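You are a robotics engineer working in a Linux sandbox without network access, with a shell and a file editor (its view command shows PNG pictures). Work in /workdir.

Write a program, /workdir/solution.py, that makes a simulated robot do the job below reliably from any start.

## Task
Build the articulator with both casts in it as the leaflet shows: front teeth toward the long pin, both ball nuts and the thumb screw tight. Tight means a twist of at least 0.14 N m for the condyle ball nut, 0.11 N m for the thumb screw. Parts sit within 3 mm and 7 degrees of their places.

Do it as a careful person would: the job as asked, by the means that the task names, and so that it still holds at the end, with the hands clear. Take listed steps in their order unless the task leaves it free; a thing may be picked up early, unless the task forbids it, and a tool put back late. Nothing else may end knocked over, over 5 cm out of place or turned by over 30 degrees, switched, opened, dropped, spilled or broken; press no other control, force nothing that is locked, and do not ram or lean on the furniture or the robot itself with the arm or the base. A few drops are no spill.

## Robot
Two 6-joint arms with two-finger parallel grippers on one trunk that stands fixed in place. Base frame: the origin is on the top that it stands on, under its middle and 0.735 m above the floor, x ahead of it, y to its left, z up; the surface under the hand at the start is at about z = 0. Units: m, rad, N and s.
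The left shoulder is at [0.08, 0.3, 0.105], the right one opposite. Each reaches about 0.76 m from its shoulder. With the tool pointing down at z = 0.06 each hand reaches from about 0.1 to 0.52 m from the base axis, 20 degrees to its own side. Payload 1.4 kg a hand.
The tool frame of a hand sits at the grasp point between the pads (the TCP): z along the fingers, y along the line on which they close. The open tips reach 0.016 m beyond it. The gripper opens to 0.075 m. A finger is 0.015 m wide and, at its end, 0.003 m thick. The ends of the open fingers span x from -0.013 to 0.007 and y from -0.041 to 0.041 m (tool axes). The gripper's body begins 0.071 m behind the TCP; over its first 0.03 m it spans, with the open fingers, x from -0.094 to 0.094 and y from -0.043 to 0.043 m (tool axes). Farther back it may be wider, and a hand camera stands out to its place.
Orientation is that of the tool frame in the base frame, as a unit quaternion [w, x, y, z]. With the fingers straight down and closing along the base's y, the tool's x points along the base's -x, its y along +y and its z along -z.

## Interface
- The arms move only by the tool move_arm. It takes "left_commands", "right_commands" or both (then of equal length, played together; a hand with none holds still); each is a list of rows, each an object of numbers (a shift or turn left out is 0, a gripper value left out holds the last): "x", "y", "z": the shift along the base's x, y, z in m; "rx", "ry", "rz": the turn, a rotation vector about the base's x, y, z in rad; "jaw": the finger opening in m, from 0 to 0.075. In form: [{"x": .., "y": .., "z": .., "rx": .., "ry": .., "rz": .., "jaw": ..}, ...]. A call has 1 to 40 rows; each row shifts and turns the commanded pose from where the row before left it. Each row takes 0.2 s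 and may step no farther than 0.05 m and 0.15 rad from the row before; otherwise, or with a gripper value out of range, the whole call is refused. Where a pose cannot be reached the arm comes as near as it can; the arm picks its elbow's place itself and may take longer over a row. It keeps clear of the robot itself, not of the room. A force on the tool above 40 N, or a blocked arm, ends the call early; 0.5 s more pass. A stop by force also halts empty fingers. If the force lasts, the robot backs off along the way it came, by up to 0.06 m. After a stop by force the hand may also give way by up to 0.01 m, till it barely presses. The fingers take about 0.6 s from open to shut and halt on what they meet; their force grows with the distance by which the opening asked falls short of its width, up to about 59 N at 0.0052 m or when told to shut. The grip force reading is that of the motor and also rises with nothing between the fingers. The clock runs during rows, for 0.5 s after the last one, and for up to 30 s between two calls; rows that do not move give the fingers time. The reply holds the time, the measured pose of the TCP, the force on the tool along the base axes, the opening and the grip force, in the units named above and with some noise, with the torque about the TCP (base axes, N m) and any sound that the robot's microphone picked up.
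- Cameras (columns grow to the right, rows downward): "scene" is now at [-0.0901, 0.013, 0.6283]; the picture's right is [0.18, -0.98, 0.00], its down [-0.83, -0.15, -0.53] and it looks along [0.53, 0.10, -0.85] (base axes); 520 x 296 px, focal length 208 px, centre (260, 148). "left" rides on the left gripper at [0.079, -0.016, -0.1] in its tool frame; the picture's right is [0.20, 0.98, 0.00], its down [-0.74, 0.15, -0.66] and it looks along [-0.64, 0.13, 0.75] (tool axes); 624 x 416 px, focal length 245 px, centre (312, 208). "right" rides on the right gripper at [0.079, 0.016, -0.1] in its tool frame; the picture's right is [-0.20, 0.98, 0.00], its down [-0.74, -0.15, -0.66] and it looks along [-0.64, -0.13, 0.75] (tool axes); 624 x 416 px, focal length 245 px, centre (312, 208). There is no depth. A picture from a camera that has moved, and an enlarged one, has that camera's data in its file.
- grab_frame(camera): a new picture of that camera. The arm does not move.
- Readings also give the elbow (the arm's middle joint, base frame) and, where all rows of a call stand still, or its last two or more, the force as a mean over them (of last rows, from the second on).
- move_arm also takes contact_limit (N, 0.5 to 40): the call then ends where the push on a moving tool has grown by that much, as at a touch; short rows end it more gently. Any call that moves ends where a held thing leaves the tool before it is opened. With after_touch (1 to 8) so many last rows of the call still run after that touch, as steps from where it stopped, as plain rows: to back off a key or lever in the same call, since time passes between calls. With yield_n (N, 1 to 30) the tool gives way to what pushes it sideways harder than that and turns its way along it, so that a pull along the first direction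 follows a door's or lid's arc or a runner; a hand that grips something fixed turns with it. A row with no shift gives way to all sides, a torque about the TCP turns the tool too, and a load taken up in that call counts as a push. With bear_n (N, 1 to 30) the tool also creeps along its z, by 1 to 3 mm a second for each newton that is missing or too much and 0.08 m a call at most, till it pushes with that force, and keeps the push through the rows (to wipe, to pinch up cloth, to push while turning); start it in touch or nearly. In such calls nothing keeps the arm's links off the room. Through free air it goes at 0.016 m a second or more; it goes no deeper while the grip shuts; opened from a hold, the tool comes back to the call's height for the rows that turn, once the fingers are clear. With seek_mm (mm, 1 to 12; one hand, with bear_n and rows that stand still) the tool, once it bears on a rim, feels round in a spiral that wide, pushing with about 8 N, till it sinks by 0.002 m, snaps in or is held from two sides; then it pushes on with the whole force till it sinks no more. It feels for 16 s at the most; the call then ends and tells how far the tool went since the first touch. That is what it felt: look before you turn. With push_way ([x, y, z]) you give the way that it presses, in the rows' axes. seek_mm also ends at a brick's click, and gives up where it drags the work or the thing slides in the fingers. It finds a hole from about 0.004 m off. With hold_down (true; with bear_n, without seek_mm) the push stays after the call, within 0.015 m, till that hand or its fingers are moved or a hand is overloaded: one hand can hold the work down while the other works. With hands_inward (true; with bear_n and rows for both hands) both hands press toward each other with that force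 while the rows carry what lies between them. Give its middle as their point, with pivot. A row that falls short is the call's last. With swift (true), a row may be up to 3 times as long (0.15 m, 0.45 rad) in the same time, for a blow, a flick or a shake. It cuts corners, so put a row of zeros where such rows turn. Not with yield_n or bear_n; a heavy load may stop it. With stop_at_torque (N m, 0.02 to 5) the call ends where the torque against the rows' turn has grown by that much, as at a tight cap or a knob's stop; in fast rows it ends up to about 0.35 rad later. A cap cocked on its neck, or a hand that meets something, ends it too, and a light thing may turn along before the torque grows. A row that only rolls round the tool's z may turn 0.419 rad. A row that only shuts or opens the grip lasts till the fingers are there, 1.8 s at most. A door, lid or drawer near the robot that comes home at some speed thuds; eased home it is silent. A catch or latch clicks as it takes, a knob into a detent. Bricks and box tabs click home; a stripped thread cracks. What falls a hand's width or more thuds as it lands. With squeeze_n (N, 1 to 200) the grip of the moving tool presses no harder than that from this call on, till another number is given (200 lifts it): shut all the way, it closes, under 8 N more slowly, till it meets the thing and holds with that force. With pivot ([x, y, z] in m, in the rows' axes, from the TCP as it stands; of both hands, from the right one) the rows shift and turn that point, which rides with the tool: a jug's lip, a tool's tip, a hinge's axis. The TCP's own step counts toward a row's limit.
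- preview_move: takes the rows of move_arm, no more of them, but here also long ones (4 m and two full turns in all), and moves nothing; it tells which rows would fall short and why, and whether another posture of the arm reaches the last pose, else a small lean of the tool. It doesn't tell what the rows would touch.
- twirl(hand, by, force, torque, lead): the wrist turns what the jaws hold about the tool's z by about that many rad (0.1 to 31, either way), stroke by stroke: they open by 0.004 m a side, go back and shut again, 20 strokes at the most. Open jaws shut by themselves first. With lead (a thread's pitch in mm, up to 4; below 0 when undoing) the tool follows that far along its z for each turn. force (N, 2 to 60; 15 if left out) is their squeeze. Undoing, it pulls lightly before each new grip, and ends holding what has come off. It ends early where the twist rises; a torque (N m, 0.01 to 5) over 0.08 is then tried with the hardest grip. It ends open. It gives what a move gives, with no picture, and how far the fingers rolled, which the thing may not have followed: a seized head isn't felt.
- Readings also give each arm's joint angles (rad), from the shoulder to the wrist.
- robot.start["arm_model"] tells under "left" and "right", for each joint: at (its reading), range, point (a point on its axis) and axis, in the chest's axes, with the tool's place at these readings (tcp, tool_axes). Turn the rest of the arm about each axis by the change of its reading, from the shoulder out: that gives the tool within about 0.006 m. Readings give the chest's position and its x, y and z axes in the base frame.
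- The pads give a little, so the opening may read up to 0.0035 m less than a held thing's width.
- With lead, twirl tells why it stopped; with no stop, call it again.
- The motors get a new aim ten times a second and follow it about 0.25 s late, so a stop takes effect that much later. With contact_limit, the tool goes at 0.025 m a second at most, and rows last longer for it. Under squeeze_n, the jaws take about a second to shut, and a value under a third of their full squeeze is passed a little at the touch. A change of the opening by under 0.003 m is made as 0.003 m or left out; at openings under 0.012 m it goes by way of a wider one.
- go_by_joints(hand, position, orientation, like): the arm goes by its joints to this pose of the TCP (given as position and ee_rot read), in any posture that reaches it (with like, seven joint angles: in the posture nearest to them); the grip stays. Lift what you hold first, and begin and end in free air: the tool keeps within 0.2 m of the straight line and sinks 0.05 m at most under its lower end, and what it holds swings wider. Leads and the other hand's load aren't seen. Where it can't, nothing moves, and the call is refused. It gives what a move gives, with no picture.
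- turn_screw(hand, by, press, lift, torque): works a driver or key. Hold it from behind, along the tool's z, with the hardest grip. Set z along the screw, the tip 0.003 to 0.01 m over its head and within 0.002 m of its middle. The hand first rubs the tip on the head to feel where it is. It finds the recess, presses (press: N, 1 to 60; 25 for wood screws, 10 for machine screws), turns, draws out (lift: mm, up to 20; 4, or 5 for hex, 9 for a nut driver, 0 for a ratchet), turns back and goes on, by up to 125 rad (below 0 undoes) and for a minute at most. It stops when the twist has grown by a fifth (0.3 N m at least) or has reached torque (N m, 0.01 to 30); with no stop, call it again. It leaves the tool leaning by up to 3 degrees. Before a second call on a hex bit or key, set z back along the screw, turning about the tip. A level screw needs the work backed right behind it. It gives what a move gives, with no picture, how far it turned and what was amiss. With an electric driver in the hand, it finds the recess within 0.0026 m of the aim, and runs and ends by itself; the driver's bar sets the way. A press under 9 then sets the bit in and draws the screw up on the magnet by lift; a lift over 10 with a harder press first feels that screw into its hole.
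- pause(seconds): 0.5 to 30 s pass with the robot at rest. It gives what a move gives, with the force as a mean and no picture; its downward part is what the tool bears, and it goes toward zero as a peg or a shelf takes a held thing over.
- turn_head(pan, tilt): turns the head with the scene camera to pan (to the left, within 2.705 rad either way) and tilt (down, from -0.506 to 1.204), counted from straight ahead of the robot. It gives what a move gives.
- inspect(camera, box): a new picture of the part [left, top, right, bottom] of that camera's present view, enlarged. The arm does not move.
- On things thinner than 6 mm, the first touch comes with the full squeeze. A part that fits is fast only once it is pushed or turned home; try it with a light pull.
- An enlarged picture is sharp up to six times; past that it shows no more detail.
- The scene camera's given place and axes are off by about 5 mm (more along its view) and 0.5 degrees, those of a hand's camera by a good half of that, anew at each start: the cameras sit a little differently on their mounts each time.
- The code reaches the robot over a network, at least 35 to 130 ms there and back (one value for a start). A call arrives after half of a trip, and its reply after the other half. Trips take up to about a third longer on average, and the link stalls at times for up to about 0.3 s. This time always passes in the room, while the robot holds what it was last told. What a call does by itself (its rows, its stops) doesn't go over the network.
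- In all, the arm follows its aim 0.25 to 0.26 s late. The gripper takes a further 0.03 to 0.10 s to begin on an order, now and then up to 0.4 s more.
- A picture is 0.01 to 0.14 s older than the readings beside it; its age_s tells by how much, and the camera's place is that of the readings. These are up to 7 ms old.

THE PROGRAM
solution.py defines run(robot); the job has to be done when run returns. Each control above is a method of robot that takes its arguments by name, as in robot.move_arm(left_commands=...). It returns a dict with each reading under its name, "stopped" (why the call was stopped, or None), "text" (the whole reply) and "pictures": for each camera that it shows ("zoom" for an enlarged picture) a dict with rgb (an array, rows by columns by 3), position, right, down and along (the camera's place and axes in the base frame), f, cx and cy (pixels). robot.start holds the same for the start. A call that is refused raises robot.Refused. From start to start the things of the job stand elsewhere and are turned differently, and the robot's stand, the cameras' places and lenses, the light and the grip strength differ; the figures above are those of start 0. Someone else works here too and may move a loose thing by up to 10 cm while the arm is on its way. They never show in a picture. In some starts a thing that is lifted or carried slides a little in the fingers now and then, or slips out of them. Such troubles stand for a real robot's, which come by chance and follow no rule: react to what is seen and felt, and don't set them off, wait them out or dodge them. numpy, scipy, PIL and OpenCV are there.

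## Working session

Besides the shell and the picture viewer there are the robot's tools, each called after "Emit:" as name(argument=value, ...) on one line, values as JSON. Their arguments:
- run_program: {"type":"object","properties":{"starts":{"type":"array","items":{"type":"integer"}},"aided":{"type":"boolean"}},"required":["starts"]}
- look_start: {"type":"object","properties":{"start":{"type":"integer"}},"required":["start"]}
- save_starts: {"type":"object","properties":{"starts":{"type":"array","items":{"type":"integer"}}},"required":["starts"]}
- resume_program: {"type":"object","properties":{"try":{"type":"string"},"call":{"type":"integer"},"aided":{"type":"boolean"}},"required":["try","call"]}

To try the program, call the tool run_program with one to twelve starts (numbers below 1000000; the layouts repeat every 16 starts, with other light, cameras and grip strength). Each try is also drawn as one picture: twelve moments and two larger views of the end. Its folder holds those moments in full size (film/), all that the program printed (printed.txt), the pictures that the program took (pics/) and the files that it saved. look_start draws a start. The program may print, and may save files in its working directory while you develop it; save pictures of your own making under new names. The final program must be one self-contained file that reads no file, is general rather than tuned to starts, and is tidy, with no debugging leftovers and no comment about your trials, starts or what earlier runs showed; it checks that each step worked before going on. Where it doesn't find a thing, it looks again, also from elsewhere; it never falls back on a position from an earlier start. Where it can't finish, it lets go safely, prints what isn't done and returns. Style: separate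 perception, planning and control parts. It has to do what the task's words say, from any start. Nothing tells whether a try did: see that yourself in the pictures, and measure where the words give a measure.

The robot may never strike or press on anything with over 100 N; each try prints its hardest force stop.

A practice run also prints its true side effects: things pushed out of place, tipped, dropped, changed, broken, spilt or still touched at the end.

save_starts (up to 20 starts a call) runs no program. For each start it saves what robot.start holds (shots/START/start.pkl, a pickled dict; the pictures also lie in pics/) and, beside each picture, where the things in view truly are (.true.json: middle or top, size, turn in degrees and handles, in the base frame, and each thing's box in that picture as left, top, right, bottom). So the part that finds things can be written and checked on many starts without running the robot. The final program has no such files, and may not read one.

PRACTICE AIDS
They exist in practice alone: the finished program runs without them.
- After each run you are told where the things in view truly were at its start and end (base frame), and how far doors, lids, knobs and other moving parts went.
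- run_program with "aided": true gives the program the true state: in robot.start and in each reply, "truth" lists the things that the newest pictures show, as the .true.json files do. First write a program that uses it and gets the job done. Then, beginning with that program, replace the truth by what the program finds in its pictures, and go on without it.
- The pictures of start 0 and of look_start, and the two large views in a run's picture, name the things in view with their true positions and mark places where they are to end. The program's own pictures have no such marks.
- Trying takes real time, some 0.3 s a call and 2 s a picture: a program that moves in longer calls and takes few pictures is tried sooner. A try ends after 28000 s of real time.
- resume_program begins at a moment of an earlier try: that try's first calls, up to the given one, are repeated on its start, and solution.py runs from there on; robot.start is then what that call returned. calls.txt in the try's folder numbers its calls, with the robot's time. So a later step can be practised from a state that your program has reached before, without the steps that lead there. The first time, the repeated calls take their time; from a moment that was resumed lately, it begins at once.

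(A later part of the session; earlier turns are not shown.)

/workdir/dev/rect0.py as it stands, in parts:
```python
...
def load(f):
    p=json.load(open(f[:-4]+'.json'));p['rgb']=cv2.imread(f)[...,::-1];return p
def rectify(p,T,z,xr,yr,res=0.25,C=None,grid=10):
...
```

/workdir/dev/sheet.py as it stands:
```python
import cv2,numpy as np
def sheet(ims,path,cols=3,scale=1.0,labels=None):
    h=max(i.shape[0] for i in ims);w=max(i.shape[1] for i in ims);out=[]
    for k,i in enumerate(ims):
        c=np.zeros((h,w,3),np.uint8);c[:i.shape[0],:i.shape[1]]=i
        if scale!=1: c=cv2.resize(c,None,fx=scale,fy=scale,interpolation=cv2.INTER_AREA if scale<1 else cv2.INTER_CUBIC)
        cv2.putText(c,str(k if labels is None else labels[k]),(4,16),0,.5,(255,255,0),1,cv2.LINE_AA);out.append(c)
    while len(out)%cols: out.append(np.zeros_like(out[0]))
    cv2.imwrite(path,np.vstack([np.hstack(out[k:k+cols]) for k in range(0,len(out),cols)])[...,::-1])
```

View /workdir/pics/a.png

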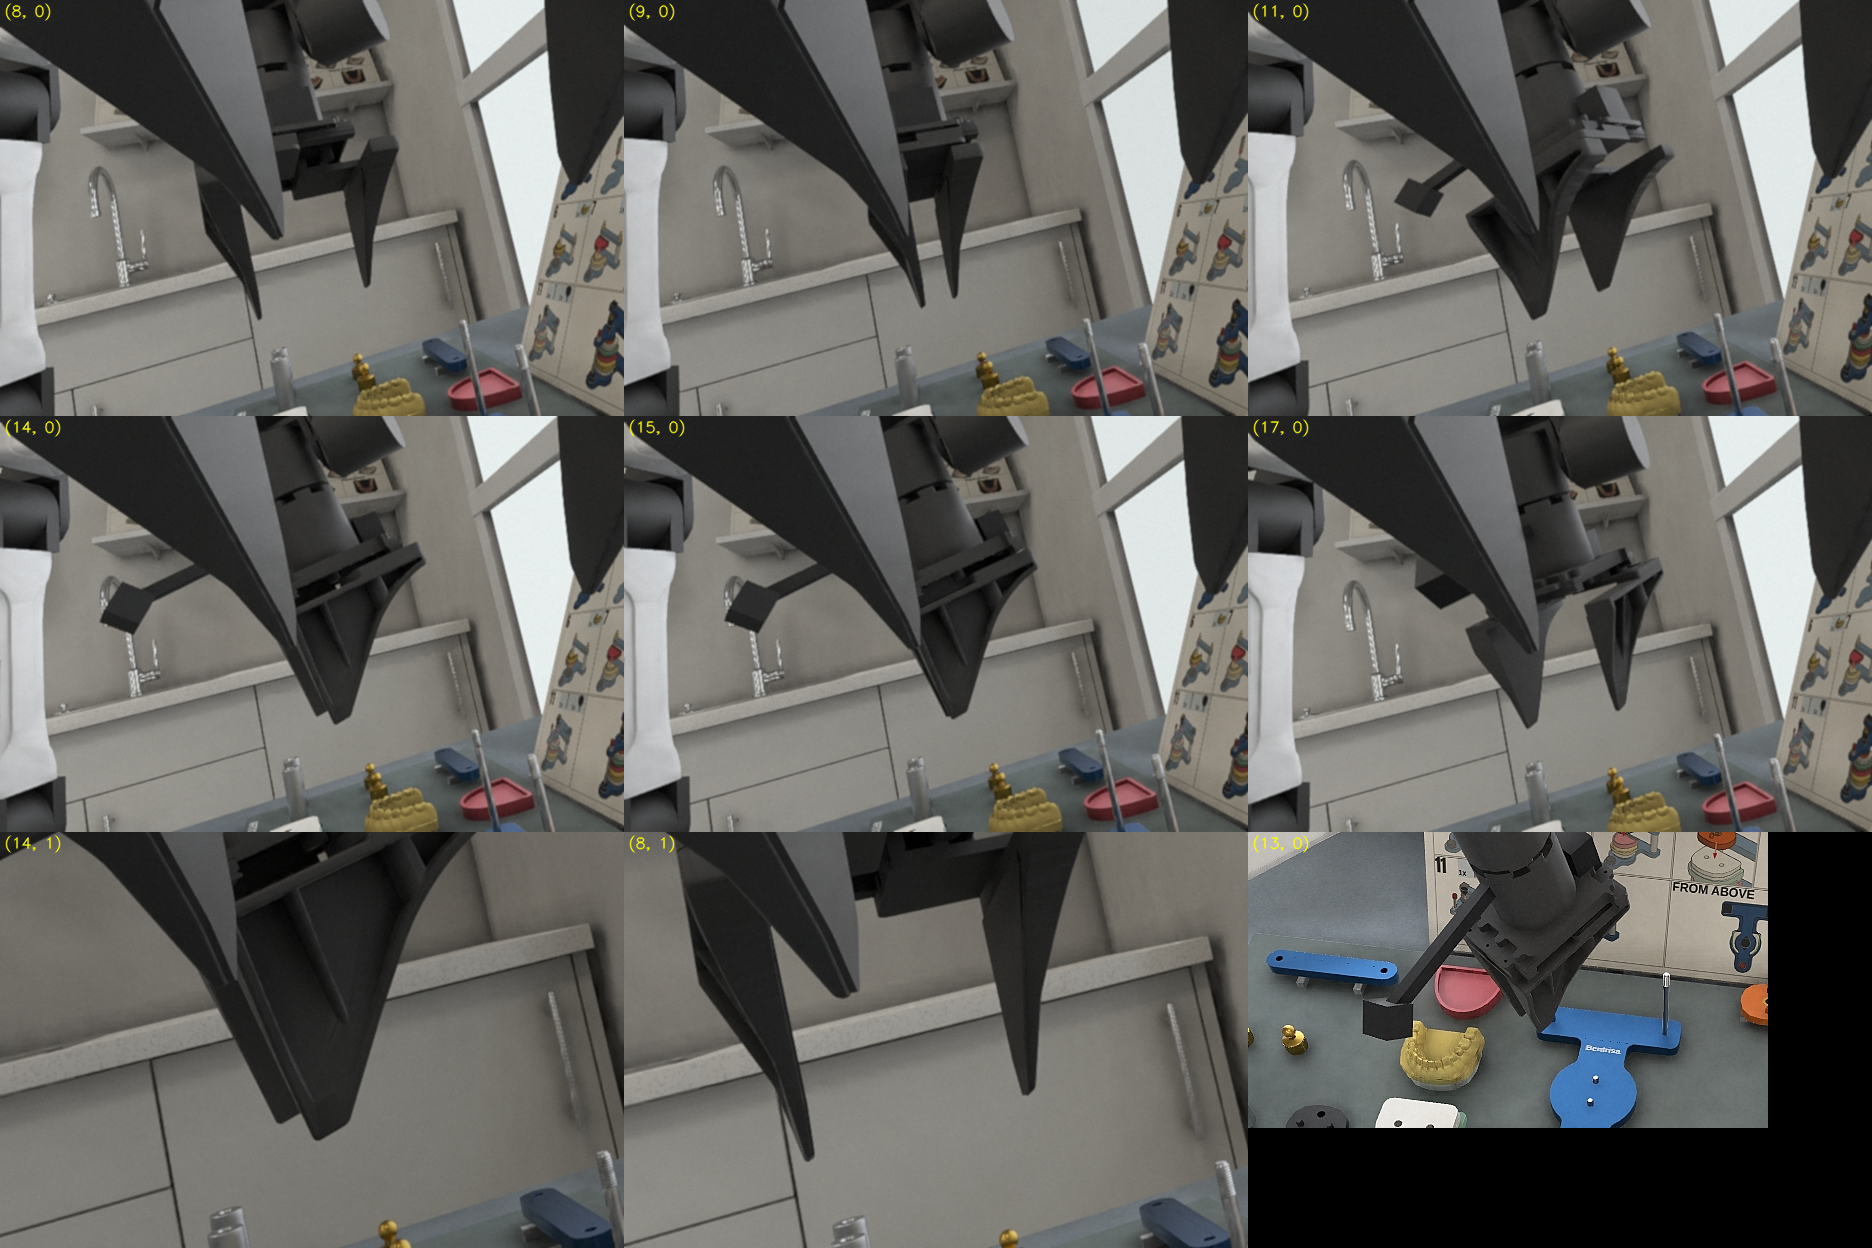

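View /workdir/pics/b.png

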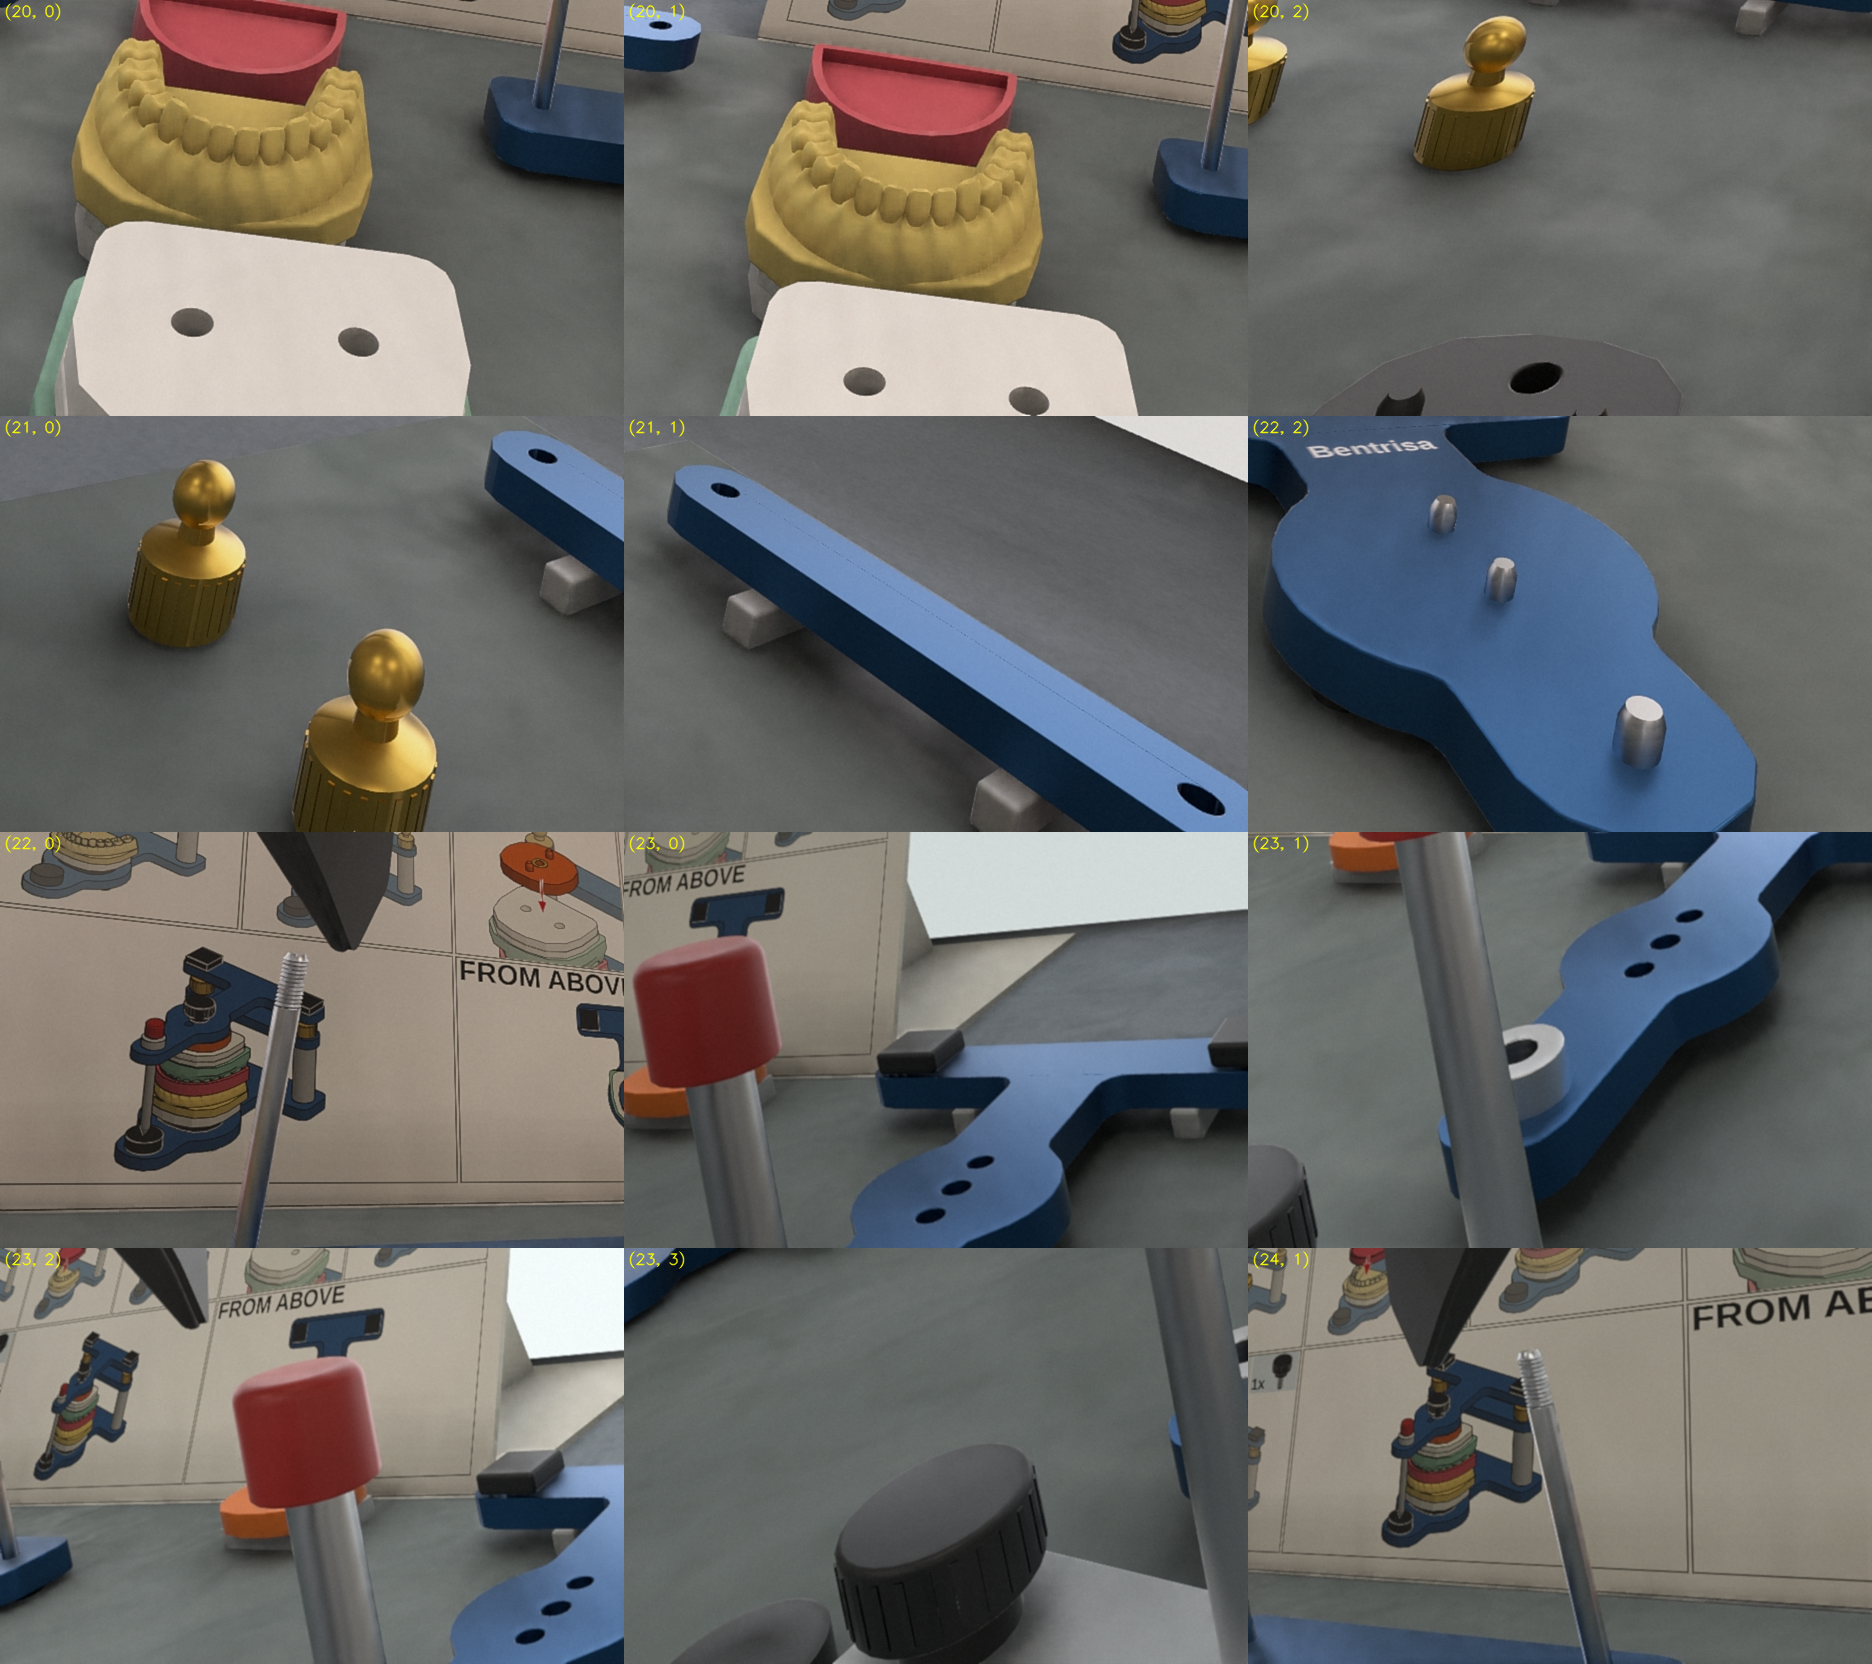

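```bash
mkdir -p /workdir/dev/src; cd /workdir/dev; grep -h -o '{"name": "leaflet[^}]*}' ../shots/*/pics/000_scene.true.json | cut -c1-160
cat > src/a_geometry.py <<'EOF'
"""Builds the dental articulator of the leaflet, with both casts in it.

The file has five parts: geometry, the shapes of the parts, perception, planning and control.
The job itself, step by step, stands at the end.  Lengths are in metres, except in the shape
tables, which are in millimetres.
"""
import math

import cv2
import numpy as np
from scipy.spatial import ConvexHull
from scipy.spatial.transform import Rotation

cv2.setNumThreads(1)

# =============================================================================================
# Geometry
# =============================================================================================

MM = 0.001
DEG = math.pi / 180
UP = np.array([0.0, 0.0, 1.0])


def rot(vector):
    return cv2.Rodrigues(np.asarray(vector, float))[0]


def rotvec(matrix):
    return Rotation.from_matrix(matrix).as_rotvec()


def rot_x(a):
    c, s = math.cos(a), math.sin(a)
    return np.array([[1, 0, 0], [0, c, -s], [0, s, c]])


def rot_y(a):
    c, s = math.cos(a), math.sin(a)
    return np.array([[c, 0, s], [0, 1, 0], [-s, 0, c]])


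def rot_z(a):
    c, s = math.cos(a), math.sin(a)
    return np.array([[c, -s, 0], [s, c, 0], [0, 0, 1]])


def pose(rotation=None, position=None):
    T = np.eye(4)
    if rotation is not None:
        T[:3, :3] = rotation
    if position is not None:
        T[:3, 3] = position
    return T


def inverse(T):
    return pose(T[:3, :3].T, -T[:3, :3].T @ T[:3, 3])


def apply(T, points):
    return np.asarray(points, float) @ T[:3, :3].T + T[:3, 3]


def shifted(T, shift):
    return pose(T[:3, :3], T[:3, 3] + shift)


def turned(T, vector, about):
    """T turned by a rotation vector about a point, both in T's parent frame."""
    R = rot(vector)
    return pose(R @ T[:3, :3], about + R @ (T[:3, 3] - about))


def step(twist):
    """The pose of a twist (shift, rotation vector)."""
    return pose(rot(twist[3:]), twist[:3])


def twist_of(T):
    return np.r_[T[:3, 3], rotvec(T[:3, :3])]


def difference(A, B):
    """The shift and turn, along the parent's axes, that take pose A to pose B."""
    return np.r_[B[:3, 3] - A[:3, 3], rotvec(B[:3, :3] @ A[:3, :3].T)]


def moved(T, change):
    """The pose that differs from T by a shift and turn along the parent's axes."""
    return pose(rot(change[3:]) @ T[:3, :3], T[:3, 3] + change[:3])


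def norm(v):
    return float(np.linalg.norm(v))


def unit(v):
    return v / np.maximum(np.linalg.norm(v, axis=-1, keepdims=True), 1e-12)


def wrap(angle, period=2 * math.pi):
    return (angle + period / 2) % period - period / 2


def yaw_of(T):
    return math.atan2(T[1, 0] - T[0, 1], T[0, 0] + T[1, 1])


def lean_of(T):
    return math.acos(min(1.0, max(-1.0, T[2, 2])))


def spread(shift, turn):
    """A covariance from standard deviations in mm and degrees (one number or three each)."""
    return np.diag(np.r_[np.ones(3) * shift * MM, np.ones(3) * turn * DEG] ** 2)
EOF
cat > src/b_solids.py <<'EOF'


# =============================================================================================
# Shapes
# =============================================================================================

def circle(radius, x=0.0, y=0.0, sides=40):
    a = np.arange(sides) * 2 * math.pi / sides
    return np.c_[x + radius * np.cos(a), y + radius * np.sin(a)]


def mirrored(half):
    """A whole outline from its left half, listed from the back (+x) to the front."""
    half = np.asarray(half, float)
    return np.r_[half, (half[half[:, 1] > 0] * [1, -1])[::-1]]


def rectangle(x0, x1, y0, y1):
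    return np.array([[x1, y0], [x1, y1], [x0, y1], [x0, y0]], float)


def hull_planes(points):
    """Rows (normal, offset) of the convex hull; inside, normal . p + offset is negative."""
    planes = ConvexHull(points).equations
    return planes[np.unique(planes.round(5), axis=0, return_index=True)[1]]


class Solid:
    """A stack of level outlines, bottom first, as the edges that a picture may show of it.

    Each edge has the normals of its two faces.  Creases show from anywhere, other edges only as
    outline.  `unused` lists the levels whose edges are too vague to be measured.  `blocks` are
    the convex pieces that stand for it where it hides or obstructs other things.
    """

    def __init__(self, levels, colour, unused=(), blocks=None, sides=True, weight=1.0):
        V = np.array([np.c_[outline, np.full(len(outline), z)] for outline, z in levels]) * MM
        ahead = np.roll(V, -1, axis=1)
        faces = unit(np.cross(ahead[1:] - V[:-1], V[1:] - ahead[:-1]))
        caps = np.broadcast_to(UP, (1,) + V.shape[1:])
        below, above = np.r_[-caps, faces], np.r_[faces, caps]
        used = [k for k in range(len(V)) if k not in unused and k - len(V) not in unused]
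        groups = [(V[used], ahead[used], above[used], below[used])]
        if sides:
            groups.append((V[:-1], V[1:], faces, np.roll(faces, 1, axis=1)))
        self.edges = np.concatenate([np.stack(g, 2).reshape(-1, 4, 3) for g in groups])
        n1, n2 = self.edges[:, 2], self.edges[:, 3]
        self.crease = ((n1 * n2).sum(1) < 0.8) & (n1[:, 2] - n2[:, 2] > 0.3)
        self.colour, self.weight = colour, weight
        if blocks is None:
            self.blocks = [V[:, ::max(1, V.shape[1] // 10)].reshape(-1, 3)]
        else:
            self.blocks = [np.r_[np.c_[b, np.full(len(b), levels[0][1])],
                                 np.c_[b, np.full(len(b), levels[-1][1])]] * MM for b in blocks]


class Hole:
    """The rim of a dark hole in a level face."""

    def __init__(self, radius, x, y, z, colour, weight=2.0):
        V = np.c_[circle(radius, x, y, 24), np.full(24, z)] * MM
        ahead = np.roll(V, -1, axis=0)
        inward = unit(np.cross(UP, ahead - V))
        self.edges = np.stack([V, ahead, np.tile(UP, (24, 1)), unit(UP + 0.05 * inward)], 1)
        self.crease = np.ones(24, bool)
        self.colour, self.weight, self.blocks = colour, weight, []


def prism(outline, z0, z1, colour, **options):
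    return Solid([(outline, z0), (outline, z1)], colour, **options)


def lathe(profile, colour, x=0.0, y=0.0, **options):
    return Solid([(circle(r, x, y), z) for r, z in profile], colour, **options)


def peg(radius, x, y, z, height, colour):
    return lathe([(radius, z), (radius, z + 0.6 * height), (0.7 * radius, z + height)], colour,
                 x, y, unused=(0, 1))


class Shape:
    """Several solids as one rigid thing: points along their edges, and their convex blocks."""

    SPACING = 1.0 * MM

    def __init__(self, *solids, spacing=SPACING):
        edges = np.concatenate([s.edges for s in solids])
        length = np.linalg.norm(edges[:, 1] - edges[:, 0], axis=1)
        count = np.maximum(1, np.round(length / spacing)).astype(int)
        index = np.repeat(np.arange(len(edges)), count)
        share = np.concatenate([(np.arange(n) + 0.5) / n for n in count])
        start, end, self.normal1, self.normal2 = edges[index].transpose(1, 0, 2)
        self.points = start + (end - start) * share[:, None]
        self.tangent = unit(end - start)
        self.length = (length / count)[index]

        def per_point(values):
            return np.concatenate([np.broadcast_to(v, len(s.edges))
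                                   for s, v in zip(solids, values)])[index]

        self.crease = per_point([s.crease for s in solids])
        self.weight = per_point([s.weight for s in solids])
        self.colour = per_point([COLOURS.index(s.colour) for s in solids])
        self.solid = per_point(range(len(solids)))
        self.blocks = []
        for k, s in enumerate(solids):
            for block in s.blocks:
                middle = (block.min(0) + block.max(0)) / 2
                radius = np.linalg.norm(block - middle, axis=1).max()
                own = k if len(s.blocks) == 1 else -1
                self.blocks.append((hull_planes(block), middle, radius, own))
        self.corners = np.concatenate([b for s in solids for b in s.blocks])
        cells = np.round(self.points / (4 * MM)).astype(int)
        self.cloud = self.points[np.unique(cells, axis=0, return_index=True)[1]]
        self.index, self.share, self.edges = index, share, edges


COLOURS = ("none", "blue", "gold", "pink", "orange", "green", "dark", "white")
EOF
cat > src/d_tracker.py <<'EOF'


# =============================================================================================
# Perception
# =============================================================================================

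class Body:
    """A rigid thing with an uncertain pose in its parent's frame (the robot's base if none).

    The covariance is that of a twist along the body's own axes.
    """

    def __init__(self, name, shape=None, local=None, cov=None, parent=None):
        self.name, self.shape, self.parent = name, shape, parent
        self.local = np.eye(4) if local is None else local
        self.cov = cov

    @property
    def T(self):
        return self.local if self.parent is None else self.parent.T @ self.local

    @property
    def position(self):
        return self.T[:3, 3]

    def chain(self):
        return [self] + (self.parent.chain() if self.parent else [])

    def attach(self, parent):
        T = self.T
        self.parent = parent
        self.local = T if parent is None else inverse(parent.T) @ T


def ramp(x, low, high):
    return np.clip((x - low) / (high - low), 0, 1)


class View:
    """One picture, and the body whose frame is that of the camera (right, down, along)."""

    def __init__(self, picture, camera):
        self.camera = camera
        self.f = picture["f"]
        self.centre = np.array([picture["cx"], picture["cy"]]) - 0.5
        self.rgb = np.ascontiguousarray(picture["rgb"][..., :3])
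        self.size = np.array(self.rgb.shape[1::-1])
        self.smooth = cv2.GaussianBlur(self.rgb.astype(np.float32), (0, 0), 0.8)
        red, green, blue = cv2.split(np.log(self.smooth + 20))
        chroma = [cv2.GaussianBlur(c, (0, 0), 0.8) for c in (red - green, blue - green)]
        self.tones = cv2.merge([0.3 * red + 0.5 * green + 0.2 * blue] + chroma)
        self._maps = {}

    def project(self, points):
        p = apply(inverse(self.camera.T), points)
        return p[..., :2] / np.maximum(p[..., 2:], 1e-4) * self.f + self.centre, p[..., 2]

    def on_level(self, pixels, z):
        """Where the rays through these pixels meet the level plane at height z."""
        T = self.camera.T
        flat = (np.atleast_2d(pixels) - self.centre) / self.f
        rays = np.c_[flat, np.ones(len(flat))] @ T[:3, :3].T
        return T[:3, 3] + rays * ((z - T[2, 3]) / rays[:, 2])[:, None]

    def inside(self, pixels, border=0.0):
        return ((pixels >= border) & (pixels <= self.size - 1 - border)).all(-1)

    def colour_map(self, colour):
        """How well each pixel fits a colour, from 0 to 1, after taking out the camera's cast."""
        if colour not in self._maps:
            light, warm, cool = cv2.split(self.tones)
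            sample = self.tones[::6, ::6].reshape(-1, 3)
            grey = sample[(np.abs(sample[:, 1:]) < 0.2).all(1)]
            usual = np.median(grey if len(grey) > 50 else sample, axis=0)
            warm = warm - np.clip(usual[1], -0.12, 0.1)
            cool = cool - np.clip(usual[2], -0.1, 0.1)
            light = light - usual[0]
            plain = ramp(np.hypot(warm, cool), 0.3, 0.18)
            rule = {
                "none": lambda: 0 * light,
                "blue": lambda: ramp(cool - warm, 0.25, 0.5),
                "gold": lambda: ramp(-cool, 0.15, 0.3) * ramp(warm, 0.4, 0.3),
                "pink": lambda: ramp(warm, 0.15, 0.3) * ramp(cool, -0.12, -0.03),
                "orange": lambda: ramp(warm, 0.25, 0.4) * ramp(-cool, 0.1, 0.22),
                "green": lambda: ramp(-warm, 0.07, 0.16) * ramp(cool, 0.08, 0.0),
                "dark": lambda: ramp(-light, 0.05, 0.4) * plain,
                "white": lambda: ramp(light, 0.2, 0.5) * plain}
            self._maps[colour] = rule[colour]().astype(np.float32)
        return self._maps[colour]

    def edge_map(self, scale):
        """Edge strength times the cosine and sine of twice its direction, on a coarser grid."""
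        if scale not in self._maps:
            tones = self.tones
            if scale > 1:
                tones = cv2.GaussianBlur(tones, (0, 0), 0.45 * scale)[::scale, ::scale]
            gx, gy = (cv2.Sobel(tones, cv2.CV_32F, *d) / 8 for d in ((1, 0), (0, 1)))
            xx, yy, xy = (gx * gx).sum(2), (gy * gy).sum(2), (gx * gy).sum(2)
            strength = np.sqrt(xx + yy) + 1e-9
            field = cv2.merge([xx - yy, 2 * xy]) / (strength * (strength + 0.05))[..., None]
            self._maps[scale] = cv2.GaussianBlur(field, (0, 0), 0.8)
        return self._maps[scale]


def hidden(eye, points, bodies, owner=None, solid=None):
    """Which of the points cannot be seen from the eye, since one of the bodies is in the way."""
    out = np.zeros(len(points), bool)
    way = unit(eye - points)
    ends = points + 1.6 * MM * way
    for body in bodies:
        back = inverse(body.T)
        start, stop, ray = apply(back, eye), apply(back, ends), way @ back[:3, :3].T
        grow = -0.3 * MM if body is owner else 0.6 * MM
        for planes, middle, radius, own in body.shape.blocks:
            along = ray @ (middle - start)
            near = ((middle - start) ** 2).sum() - along ** 2 < (radius + grow) ** 2
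            if body is owner:
                near &= solid != own
            near = np.flatnonzero(near & ~out)
            if not len(near):
                continue
            a = planes[:, :3] @ start + planes[:, 3] - grow
            b = stop[near] @ planes[:, :3].T + planes[:, 3] - grow
            with np.errstate(divide="ignore", invalid="ignore"):
                cut = a / (a - b)
            enter = np.where(a > 0, np.where(b > 0, 2.0, cut), 0.0).max(1)
            leave = np.where((a <= 0) & (b > 0), cut, 1.0).min(1)
            out[near[enter < leave]] = True
    return out


class Trace:
    """The edge points of one body that one view should show, and what was found near them."""

    PIXELS_APART = 3.0
    MOST = 320
    CANDIDATES = 3

    def __init__(self, view, body, screens, border=3.0):
        self.view, self.body = view, body
        shape, T = body.shape, body.T
        eye = view.camera.position
        sight = unit(apply(inverse(T), eye) - shape.points)
        facing1, facing2 = (shape.normal1 * sight).sum(1), (shape.normal2 * sight).sum(1)
        outline = (facing1 > 0) != (facing2 > 0)
        index = np.flatnonzero(outline | (shape.crease & (facing1 > 0.1) & (facing2 > 0.1)))
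        points = apply(T, shape.points[index])
        pixels, depth = view.project(points)
        keep = view.inside(pixels, border) & (depth > 0.02)
        index, points, pixels, depth = index[keep], points[keep], pixels[keep], depth[keep]
        tangent = shape.tangent[index] @ T[:3, :3].T
        along = (view.project(points + MM * tangent)[0] - pixels) / MM
        extent = np.linalg.norm(along, axis=1) * shape.length[index]
        apart = max(self.PIXELS_APART, extent.sum() / self.MOST)
        pick = np.flatnonzero(np.diff(np.floor(np.r_[0, np.cumsum(extent)] / apart)) > 0)
        self.in_frame = len(pick)
        pick = pick[~hidden(eye, points[pick], screens, body, shape.solid[index[pick]])]
        self.index, self.pixels, self.depth = index[pick], pixels[pick], depth[pick]
        self.extent = np.maximum(extent[pick], apart)
        self.outline = outline[self.index]
        # The normal in the picture points out of the body, or off the upper of two faces.
        normal = unit(along[pick])[:, ::-1] * [1, -1]
        n1, n2 = shape.normal1[self.index], shape.normal2[self.index]
        down = np.cross(shape.tangent[self.index], n1)
        down *= np.sign((down * n2).sum(1))[:, None]
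        outward = np.where(self.outline[:, None], n1 + n2, down) @ T[:3, :3].T
        side = view.project(points[pick] + 0.2 * MM * outward)[0] - self.pixels
        self.normal = normal * np.where((normal * side).sum(1) < 0, -1, 1)[:, None]
        self.per_mm = view.f * MM / np.maximum(self.depth, 1e-3)

    def __len__(self):
        return len(self.index)

    def search(self, reach):
        """Finds the clearest edges within so many pixels across each expected one."""
        reach = int(math.ceil(reach)) + 2
        across = np.arange(-reach, reach + 0.1, 0.5)
        tangent = self.normal[:, ::-1] * [1, -1]
        grid = self.pixels[:, None] + across[None, :, None] * self.normal[:, None]
        rows = []
        for aside in (-1.6, 0.0, 1.6):
            at = (grid + aside * tangent[:, None]).astype(np.float32)
            rows.append(cv2.remap(self.view.tones, at, None, cv2.INTER_CUBIC,
                                  borderMode=cv2.BORDER_REPLICATE))
        tones = sum(rows) / 3
        linear = np.exp(tones[..., :1] + np.concatenate([0 * tones[..., :1], tones[..., 1:]], 2))
        slope = (linear[:, 4:] - linear[:, :-4]) / 2
        level = cv2.blur(linear, (13, 1))[:, 2:-2]
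        change = slope / level
        change[..., 1:] -= change[..., :1]
        strength = np.linalg.norm(change, axis=2)
        sharp = strength * level[..., 0]
        left, mid, right = sharp[:, :-2], sharp[:, 1:-1], sharp[:, 2:]
        peak = np.where((mid > left) & (mid >= right), strength[:, 1:-1], 0)
        # A top face is lit better than the side under it or the hole in it.
        brighter = change[:, 1:-1, 0] > 0
        peak = np.where(brighter & ~self.outline[:, None], 0.3 * peak, peak)
        best = np.argsort(-peak, axis=1)[:, :self.CANDIDATES]
        left, mid, right, peak = (np.take_along_axis(a, best, 1) for a in (left, mid, right, peak))
        fine = 0.5 * (left - right) / np.minimum(left - 2 * mid + right, -1e-9)
        self.offsets = across[3:-3][best] + 0.5 * np.clip(fine, -1, 1)
        self.clarity = ramp(peak, 0.012, 0.05) * ramp(peak / (peak[:, :1] + 1e-9), 0.08, 0.5)

    def residuals(self, width):
        """Distance in pixels to the likeliest edge found, and the trust in it."""
        pixels = self.view.project(apply(self.body.T, self.body.shape.points[self.index]))[0]
        away = self.offsets - ((pixels - self.pixels) * self.normal).sum(1)[:, None]
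        likely = self.clarity * np.exp(-0.5 * (away / np.reshape(width, (-1, 1))) ** 2)
        total = likely.sum(1)
        return (likely * away).sum(1) / (total + 1e-9), total / (total + 0.15)

    def tolerance(self):
        return np.hypot(0.7, 0.3 * self.per_mm)

    def support(self):
        """How well each point lies on an edge of the picture, from 0 to 1."""
        return np.minimum(1.0, self.residuals(self.tolerance())[1] / 0.8)

    def colour_fit(self):
        """Points just inside the outline, and the colours that they should have."""
        colour = self.body.shape.colour[self.index]
        inset = np.clip(1.5 * self.per_mm, 1.5, 6)[:, None] * self.normal
        return self.pixels - inset, self.pixels + inset, colour

    def shift_scores(self, reach):
        """How well the whole trace fits at each shift within reach: scores and the shifts' axis."""
        scale = 1 if reach <= 12 else 2 if reach <= 30 else 4
        n = int(math.ceil(reach / scale))
        pick = slice(None, None, max(1, len(self) // 120))
        span = np.arange(2 * n + 1)

        def windows(image, pixels):
            image = cv2.copyMakeBorder(image, n + 8, n + 8, n + 8, n + 8, cv2.BORDER_CONSTANT)
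            limit = np.array(image.shape[1::-1]) - 2 * n - 1
            x, y = np.clip(np.round(pixels / scale).astype(int) + 8, 0, limit).T
            return image[(y[:, None] + span)[:, :, None], (x[:, None] + span)[:, None, :]]

        nx, ny = self.normal[pick].T
        double = np.c_[nx * nx - ny * ny, 2 * nx * ny].astype(np.float32)
        score = np.einsum("pijk,pk->ij", windows(self.view.edge_map(scale), self.pixels[pick]), double)
        inner, outer, colour = (a[pick] for a in self.colour_fit())
        for c in np.unique(colour[colour > 0]):
            image = self.view.colour_map(COLOURS[c])[::scale, ::scale]
            score += 0.3 * windows(image, inner[colour == c]).sum(0)
            score -= 0.2 * windows(image, outer[(colour == c) & self.outline[pick]]).sum(0)
        return score / len(nx), (span - n) * scale


class Fit:
    """Brings the poses of the free bodies, cameras among them, into accord with some views."""

    def __init__(self, views, targets, screens, free):
        self.views, self.targets, self.screens = views, targets, screens
        self.free = list(dict.fromkeys(free))
        self.prior = [(b.local.copy(), np.linalg.inv(b.cov)) for b in self.free]
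        self.cov = np.zeros((6 * len(self.free),) * 2)
        for k, body in enumerate(self.free):
            self.cov[6 * k:6 * k + 6, 6 * k:6 * k + 6] = body.cov
        self.traces = []

    def trace_all(self):
        traces = [Trace(v, b, self.screens) for v in self.views for b in self.targets]
        self.traces = [t for t in traces if len(t) >= 6]

    def jacobian(self, view, body, points, directions):
        """How far the points go along these directions in the picture, per twist of each body."""
        T = view.camera.T
        p = apply(inverse(T), points)
        depthwise = -(directions * p[:, :2]).sum(1) / p[:, 2]
        pull = (np.c_[directions, depthwise] * (view.f / p[:, 2:])) @ T[:3, :3].T
        J = np.zeros((len(points), len(self.cov)))
        for sign, chain in ((1, body.chain()), (-1, view.camera.chain())):
            for link in chain:
                if link in self.free:
                    L = link.T
                    force = pull @ L[:3, :3]
                    k = 6 * self.free.index(link)
                    J[:, k:k + 6] += sign * np.c_[force, np.cross(apply(inverse(L), points), force)]
        return J

    def solve(self, equations):
        """One Gauss-Newton step for (jacobian, residual, weight) triples and the priors."""
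        H, g = np.zeros_like(self.cov), np.zeros(len(self.cov))
        for k, (body, (local, information)) in enumerate(zip(self.free, self.prior)):
            H[6 * k:6 * k + 6, 6 * k:6 * k + 6] = information
            g[6 * k:6 * k + 6] = -information @ twist_of(inverse(local) @ body.local)
        for J, residual, weight in equations:
            H += J.T @ (J * weight[:, None])
            g += J.T @ (residual * weight)
        self.cov = np.linalg.inv(H)
        for body, twist in zip(self.free, (self.cov @ g).reshape(-1, 6)):
            body.local = body.local @ step(twist)

    def middle_of(self, trace):
        point = trace.body.shape.points[trace.index].mean(0)
        J = self.jacobian(trace.view, trace.body, apply(trace.body.T, [point, point]), np.eye(2))
        return point, J

    def coarse(self):
        """Slides each body's whole trace over its picture, the clearest first, and follows it."""
        self.trace_all()
        found = []
        for trace in self.traces:
            point, J = self.middle_of(trace)
            doubt = J @ self.cov @ J.T + 4 * np.eye(2)
            reach = min(3.5 * math.sqrt(np.linalg.eigvalsh(doubt)[1]), 130)
            if len(trace) >= 15 and reach > 7:
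                score, axis = trace.shift_scores(reach)
                pixel = trace.view.project(apply(trace.body.T, point))[0]
                found.append((trace, point, pixel, score, np.stack(np.meshgrid(axis, axis), -1)))
        taken = []
        while found:
            options = []
            for trace, point, pixel, score, shifts in found:
                J = self.middle_of(trace)[1]
                now = trace.view.project(apply(trace.body.T, point))[0] - pixel
                doubt = J @ self.cov @ J.T + (9 + trace.per_mm.mean() ** 2) * np.eye(2)
                away = shifts - now
                odds = np.einsum("ijk,kl,ijl->ij", away, np.linalg.inv(doubt), away)
                merit = score * math.sqrt(min(len(trace), 150)) - 0.12 * odds
                best = np.unravel_index(np.argmax(merit), merit.shape)
                options.append((merit[best], shifts[best]))
            k = int(np.argmax([o[0] for o in options]))
            if options[k][0] < 1.0:
                break
            trace, point, pixel = found.pop(k)[:3]
            taken.append((trace, point, pixel + options[k][1]))
            for _ in range(2):
                self.solve([(self.middle_of(t)[1], goal - t.view.project(apply(t.body.T, p))[0],
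                             np.full(2, 1 / (4 + t.per_mm.mean() ** 2))) for t, p, goal in taken])

    def equations(self, trace, width):
        residual, trust = trace.residuals(np.maximum(width, trace.tolerance()))
        points = apply(trace.body.T, trace.body.shape.points[trace.index])
        # Neighbouring points err alike: a stretch of some millimetres counts as one measurement.
        share = np.minimum(1.0, trace.extent / np.maximum(4 * trace.per_mm, 8))
        variance = 0.3 ** 2 + (0.15 * trace.per_mm) ** 2 + (0.3 * width) ** 2
        weight = trust * share * trace.body.shape.weight[trace.index] / variance
        return self.jacobian(trace.view, trace.body, points, trace.normal), residual, weight

    def fine(self, rounds=((9, (5, 3.5, 2.5)), (5, (2.5, 1.5, 1)), (3, (1, 0, 0)))):
        for reach, widths in rounds:
            self.trace_all()
            for trace in self.traces:
                trace.search(reach)
            for width in widths:
                self.solve([self.equations(t, width) for t in self.traces])
        return self

    def run(self):
        self.coarse()
        self.coarse()
        return self.fine()

    def support(self, body):
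        """The share of the body's expected edge points that were found, and their number."""
        values = [t.support() for t in self.traces if t.body is body]
        values = np.concatenate(values) if values else np.zeros(0)
        return (float(values.mean()) if len(values) else 0.0), len(values)

    def cov_of(self, body):
        k = 6 * self.free.index(body)
        return self.cov[k:k + 6, k:k + 6]

    def undo(self):
        for body, (local, _) in zip(self.free, self.prior):
            body.local = local.copy()
EOF
cat > shapes_p.py <<'EOF'
# parametric shapes for offline fitting
from lib import *
def pts(p,key): return np.array(p[key],float)
INIT=dict(
 board=dict(x0=-135.5,x1=164.5,h=400.),
 base=dict(z0=2.,z1=12.,half=[[98,62],[96.9,66],[94,68.9],[90,70],[70,70],[66,68.9],[63.1,66],[62,62],[62,28],[61,24.5],[58.5,22.5],[56,22],[37,22],[34.2,22.6],[32,24.2],[26,30.4],[17,36.2],[6,39.5],[-6,39.5],[-17,36.2],[-26,30.4],[-32,24.2],[-34.2,22.6],[-37,22],[-55,22],[-63.4,20.3],[-70.6,15.6],[-75.3,8.4],[-77,0]],sx=80.,sy=55.,sr=3.,sz=93.,pr=2.5,ph=6.,px=13.,ix=-58.,ir=3.,ih=7.),
 pillar=dict(r=10.,h=59.,hr=4.2,c=.5),
 nut=dict(r=10.,h=15.,r2=3.,h2=18.,br=5.5,bz=24.5),
 bar=dict(half=[[12,0],[12,56],[11.1,60.6],[8.5,64.5],[4.6,67.1],[0,68],[-4.6,67.1],[-8.5,64.5],[-11.1,60.6],[-12,56],[-12,0]],h=10.,hr=3.5,hy=55.),
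 arm=dict(half=[[93,62],[92.4,65],[90,68.5],[85,70],[75,70],[70,68.5],[67.6,65],[67,62],[67,20],[66,16.5],[63.5,14.5],[61,14],[24,14],[21,15.5],[16,20.5],[8.5,24.6],[0,26],[-8.5,24.6],[-16,20.5],[-21,15.5],[-24,14],[-63,14],[-68.4,12.9],[-72.9,9.9],[-75.9,5.4],[-77,0]],h=10.,hr=3.5,hx=13.,cr=3.5,bx=-58.,br=9.5,bh=18.,bhr=4.2,cx0=69.,cx1=91.,cy0=44.,cy1=66.,cz0=11.,cz1=16.),
 lplate=dict(a=23.,b=27.,h=8.,hr=3.5,hx=13.,py=14.,pr=2.5,ph=6.),
 uplate=dict(a=23.,b=27.,h=8.,hr=3.,ir=5.,px=13.,pr=2.5,ph=6.),
 table=dict(r=14.,h=11.),
 screw=dict(r=12.5,z0=23.,z1=34.,r2=7.,z2=17.),
 pin=dict(r=4.,cr=7.5,z0=99.,z1=111.),
 holder=dict(x=14.,y=40.,h=30.),
)
def oval(a,b,n=16):
    t=(np.arange(n))*2*np.pi/n;return np.c_[a*np.cos(t),b*np.sin(t)]
def ball(r,z): return [(r*math.sin(a),z-r*math.cos(a)) for a in np.radians(np.linspace(35,174,13))]
def build(name,p):
    if name=='board': return [prism(rectangle(p['x0'],p['x1'],-p['h'],p['h']),-8,0,'none',unused=(0,),blocks=[],weight=.3)]
    if name=='base':
        out=[prism(mirrored(p['half']),p['z0'],p['z1'],'blue',unused=(0,),blocks=[rectangle(62,98,-69,69),rectangle(-70,62,-22,22),circle(39.5,sides=14),circle(21.5,-55,sides=12)])]
        for s in(1,-1): out+=[lathe([(p['sr'],p['z1']),(p['sr'],p['sz']-2),(p['sr']-1,p['sz'])],'none',p['sx'],s*p['sy'],unused=(0,1)),peg(p['pr'],s*p['px'],0,p['z1'],p['ph'],'none')]
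        return out+[peg(p['ir'],p['ix'],0,p['z1'],p['ih'],'none')]
    if name=='pillar': return [lathe([(p['r'],0),(p['r'],p['h']-p['c']),(p['r']-p['c'],p['h'])],'none'),Hole(p['hr'],0,0,p['h'],'none')]
    if name=='nut': return [lathe([(p['r'],0),(p['r'],p['h']),(p['r2'],p['h2'])],'gold',unused=(2,)),lathe(ball(p['br'],p['bz']),'gold',unused=(0,-1))]
    if name=='bar': return [prism(mirrored(p['half']),0,p['h'],'blue')]+[Hole(p['hr'],0,s*p['hy'],p['h'],'blue') for s in(1,-1)]
    if name=='arm':
        out=[prism(mirrored(p['half']),0,p['h'],'blue',blocks=[rectangle(67,93,-69,69),rectangle(-73,67,-14,14),circle(25.7,sides=12)])]
        out+=[Hole(p['cr'],0,0,p['h'],'blue'),lathe([(p['br'],p['h']),(p['br'],p['bh'])],'none',p['bx'],unused=(0,)),Hole(p['bhr'],p['bx'],0,p['bh'],'none')]
        for s in(1,-1): out+=[Hole(p['hr'],s*p['hx'],0,p['h'],'blue'),prism(rectangle(p['cx0'],p['cx1'],*sorted([s*p['cy0'],s*p['cy1']])),p['cz0'],p['cz1'],'none',unused=(0,))]
        return out
    if name=='lplate':
        o=mirrored(p['half']) if 'half' in p else oval(p['a'],p['b'])
        return [prism(o,0,p['h'],'dark')]+[Hole(p['hr'],s*p['hx'],0,p['h'],'dark') for s in(1,-1)]+[peg(p['pr'],0,s*p['py'],p['h'],p['ph'],'none') for s in(1,-1)]
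    if name=='uplate':
        o=mirrored(p['half']) if 'half' in p else oval(p['a'],p['b'])
        return [prism(o,0,p['h'],'orange'),Hole(p['hr'],0,0,p['h'],'none')]+[peg(p['pr'],s*p['px'],0,p['h'],p['ph'],'none') for s in(1,-1)]
    if name=='table': return [lathe([(p['r'],0),(p['r'],p['h'])],'dark')]
    if name=='screw': return [lathe([(p['r'],p['z0']),(p['r'],p['z1'])],'dark'),lathe([(p['r2'],p['z2']),(p['r2'],p['z0'])],'dark',unused=(1,))]
    if name=='pin': return [lathe([(p['r'],10),(p['r'],p['z0'])],'none',unused=(0,1)),lathe([(p['cr'],p['z0']),(p['cr'],p['z1']-2),(p['cr']-.6,p['z1']-.6),(p['cr']-2,p['z1'])],'pink')]
    if name=='holder': return [prism(rectangle(-p['x'],p['x'],-p['y'],p['y']),0,p['h'],'none')]
    if name=='wax':
        return [prism(mirrored(p['half']),0,p['h'],'pink')]
    if name=='ucast':
        return [prism(mirrored(p['half']),p['z1'],p['z2'],'white',unused=(0,)),prism(mirrored(p['stone']),p['s0'],p['s1'],'green',unused=(0,))]+[Hole(p['hr'],p['hx'],s*p['hy'],p['z2'],'white') for s in(1,-1)]
    if name=='lcast':
        return [prism(mirrored(p['half']),0,p['z1'],'none',unused=(1,)),prism(mirrored(p['stone']),p['s0'],p['s1'],'gold')]
EOF
cat > build.py <<'EOF'
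import glob,sys
src=''.join(open(f).read() for f in sorted(glob.glob('/workdir/dev/src/*.py')))
open('/workdir/dev/lib.py','w').write(src)
EOF
python3 build.py; python3 -c "
from shapes_p import *
for k,p in INIT.items(): s=Shape(*build(k,p));print(k,len(s.points),len(s.blocks),[len(b[0]) for b in s.blocks],len(s.cloud))"
```

```text
{"name": "leaflet", "centre": [0.562, 0.236, 0.133], "size": [0.42, 0.193, 0.265], "yaw": -78.0, "tilt": 0, "foot_top_z": [0.0, 0.265], "box": [200, 34, 311, 11
{"name": "leaflet", "centre": [0.612, 0.145, 0.133], "size": [0.42, 0.193, 0.265], "yaw": -85.0, "tilt": 0, "foot_top_z": [0.0, 0.265], "box": [222, 83, 316, 15
{"name": "leaflet", "centre": [0.609, 0.191, 0.133], "size": [0.42, 0.193, 0.265], "yaw": -87.0, "tilt": 0, "foot_top_z": [0.0, 0.265], "box": [196, 79, 302, 16
{"name": "leaflet", "centre": [0.607, 0.158, 0.133], "size": [0.42, 0.193, 0.265], "yaw": -81.0, "tilt": 0, "foot_top_z": [0.0, 0.265], "box": [199, 50, 323, 14
{"name": "leaflet", "centre": [0.605, 0.082, 0.133], "size": [0.42, 0.193, 0.265], "yaw": -90.0, "tilt": 0, "foot_top_z": [0.0, 0.265], "box": [211, 61, 335, 15Traceback (most recent call last):
  File "<string>", line 3, in <module>
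    for k,p in INIT.items(): s=Shape(*build(k,p));print(k,len(s.points),len(s.blocks),[len(b[0]) for b in s.blocks],len(s.cloud))
                               ~~~~~^^^^^^^^^^^^^
  File "/workdir/dev/lib.py", line 229, in __init__
    self.corners = np.concatenate([b for s in solids for b in s.blocks])
                   ~~~~~~~~~~~~~~^^^^^^^^^^^^^^^^^^^^^^^^^^^^^^^^^^^^^^^
ValueError: need at least one array to concatenate
```

```bash
cd /workdir/dev; sed -i 's/self.corners = np.concatenate(\[b for s in solids for b in s.blocks\])/self.corners = edges[:, 0]/' src/b_solids.py; python3 build.py
cat > fing0.py <<'EOF'
import pickle,numpy as np,cv2
from x_core import *
from rect0 import rectify
from sheet import sheet
log=pickle.load(open('/workdir/runs/006_start1/log.pkl','rb'))
ims=[]
for i in (0,1):
    e=log[i];w=.075
    for s in (1,-1):
        # plane frame: X=-tool z, Y=tool x, Z=tool y
        P=e['T']@pose(np.c_[[0,0,-1],[1,0,0],[0,-1,0]],[0,s*w/2,0])
        ims.append(rectify(e['full'],P,0,(-25,90),(-60,40),.22))
sheet(ims,'/workdir/pics/a.png',4)
sheet([log[i]['zoom'][0]['rgb'] for i in (0,2,4,6,1,7)],'/workdir/pics/b.png',3)
EOF
python3 fing0.py; python3 -c "
import cv2,numpy as np
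a=cv2.imread('/workdir/pics/a.png');b=cv2.imread('/workdir/pics/b.png');a=((a/255.)**.6*255).astype(np.uint8)
c=np.zeros((a.shape[0]+b.shape[0],b.shape[1],3),np.uint8);c[:a.shape[0],:a.shape[1]]=a;c[a.shape[0]:]=((b/255.)**.6*255);cv2.imwrite('/workdir/pics/a.png',c)"
```

```text
(no output)
```

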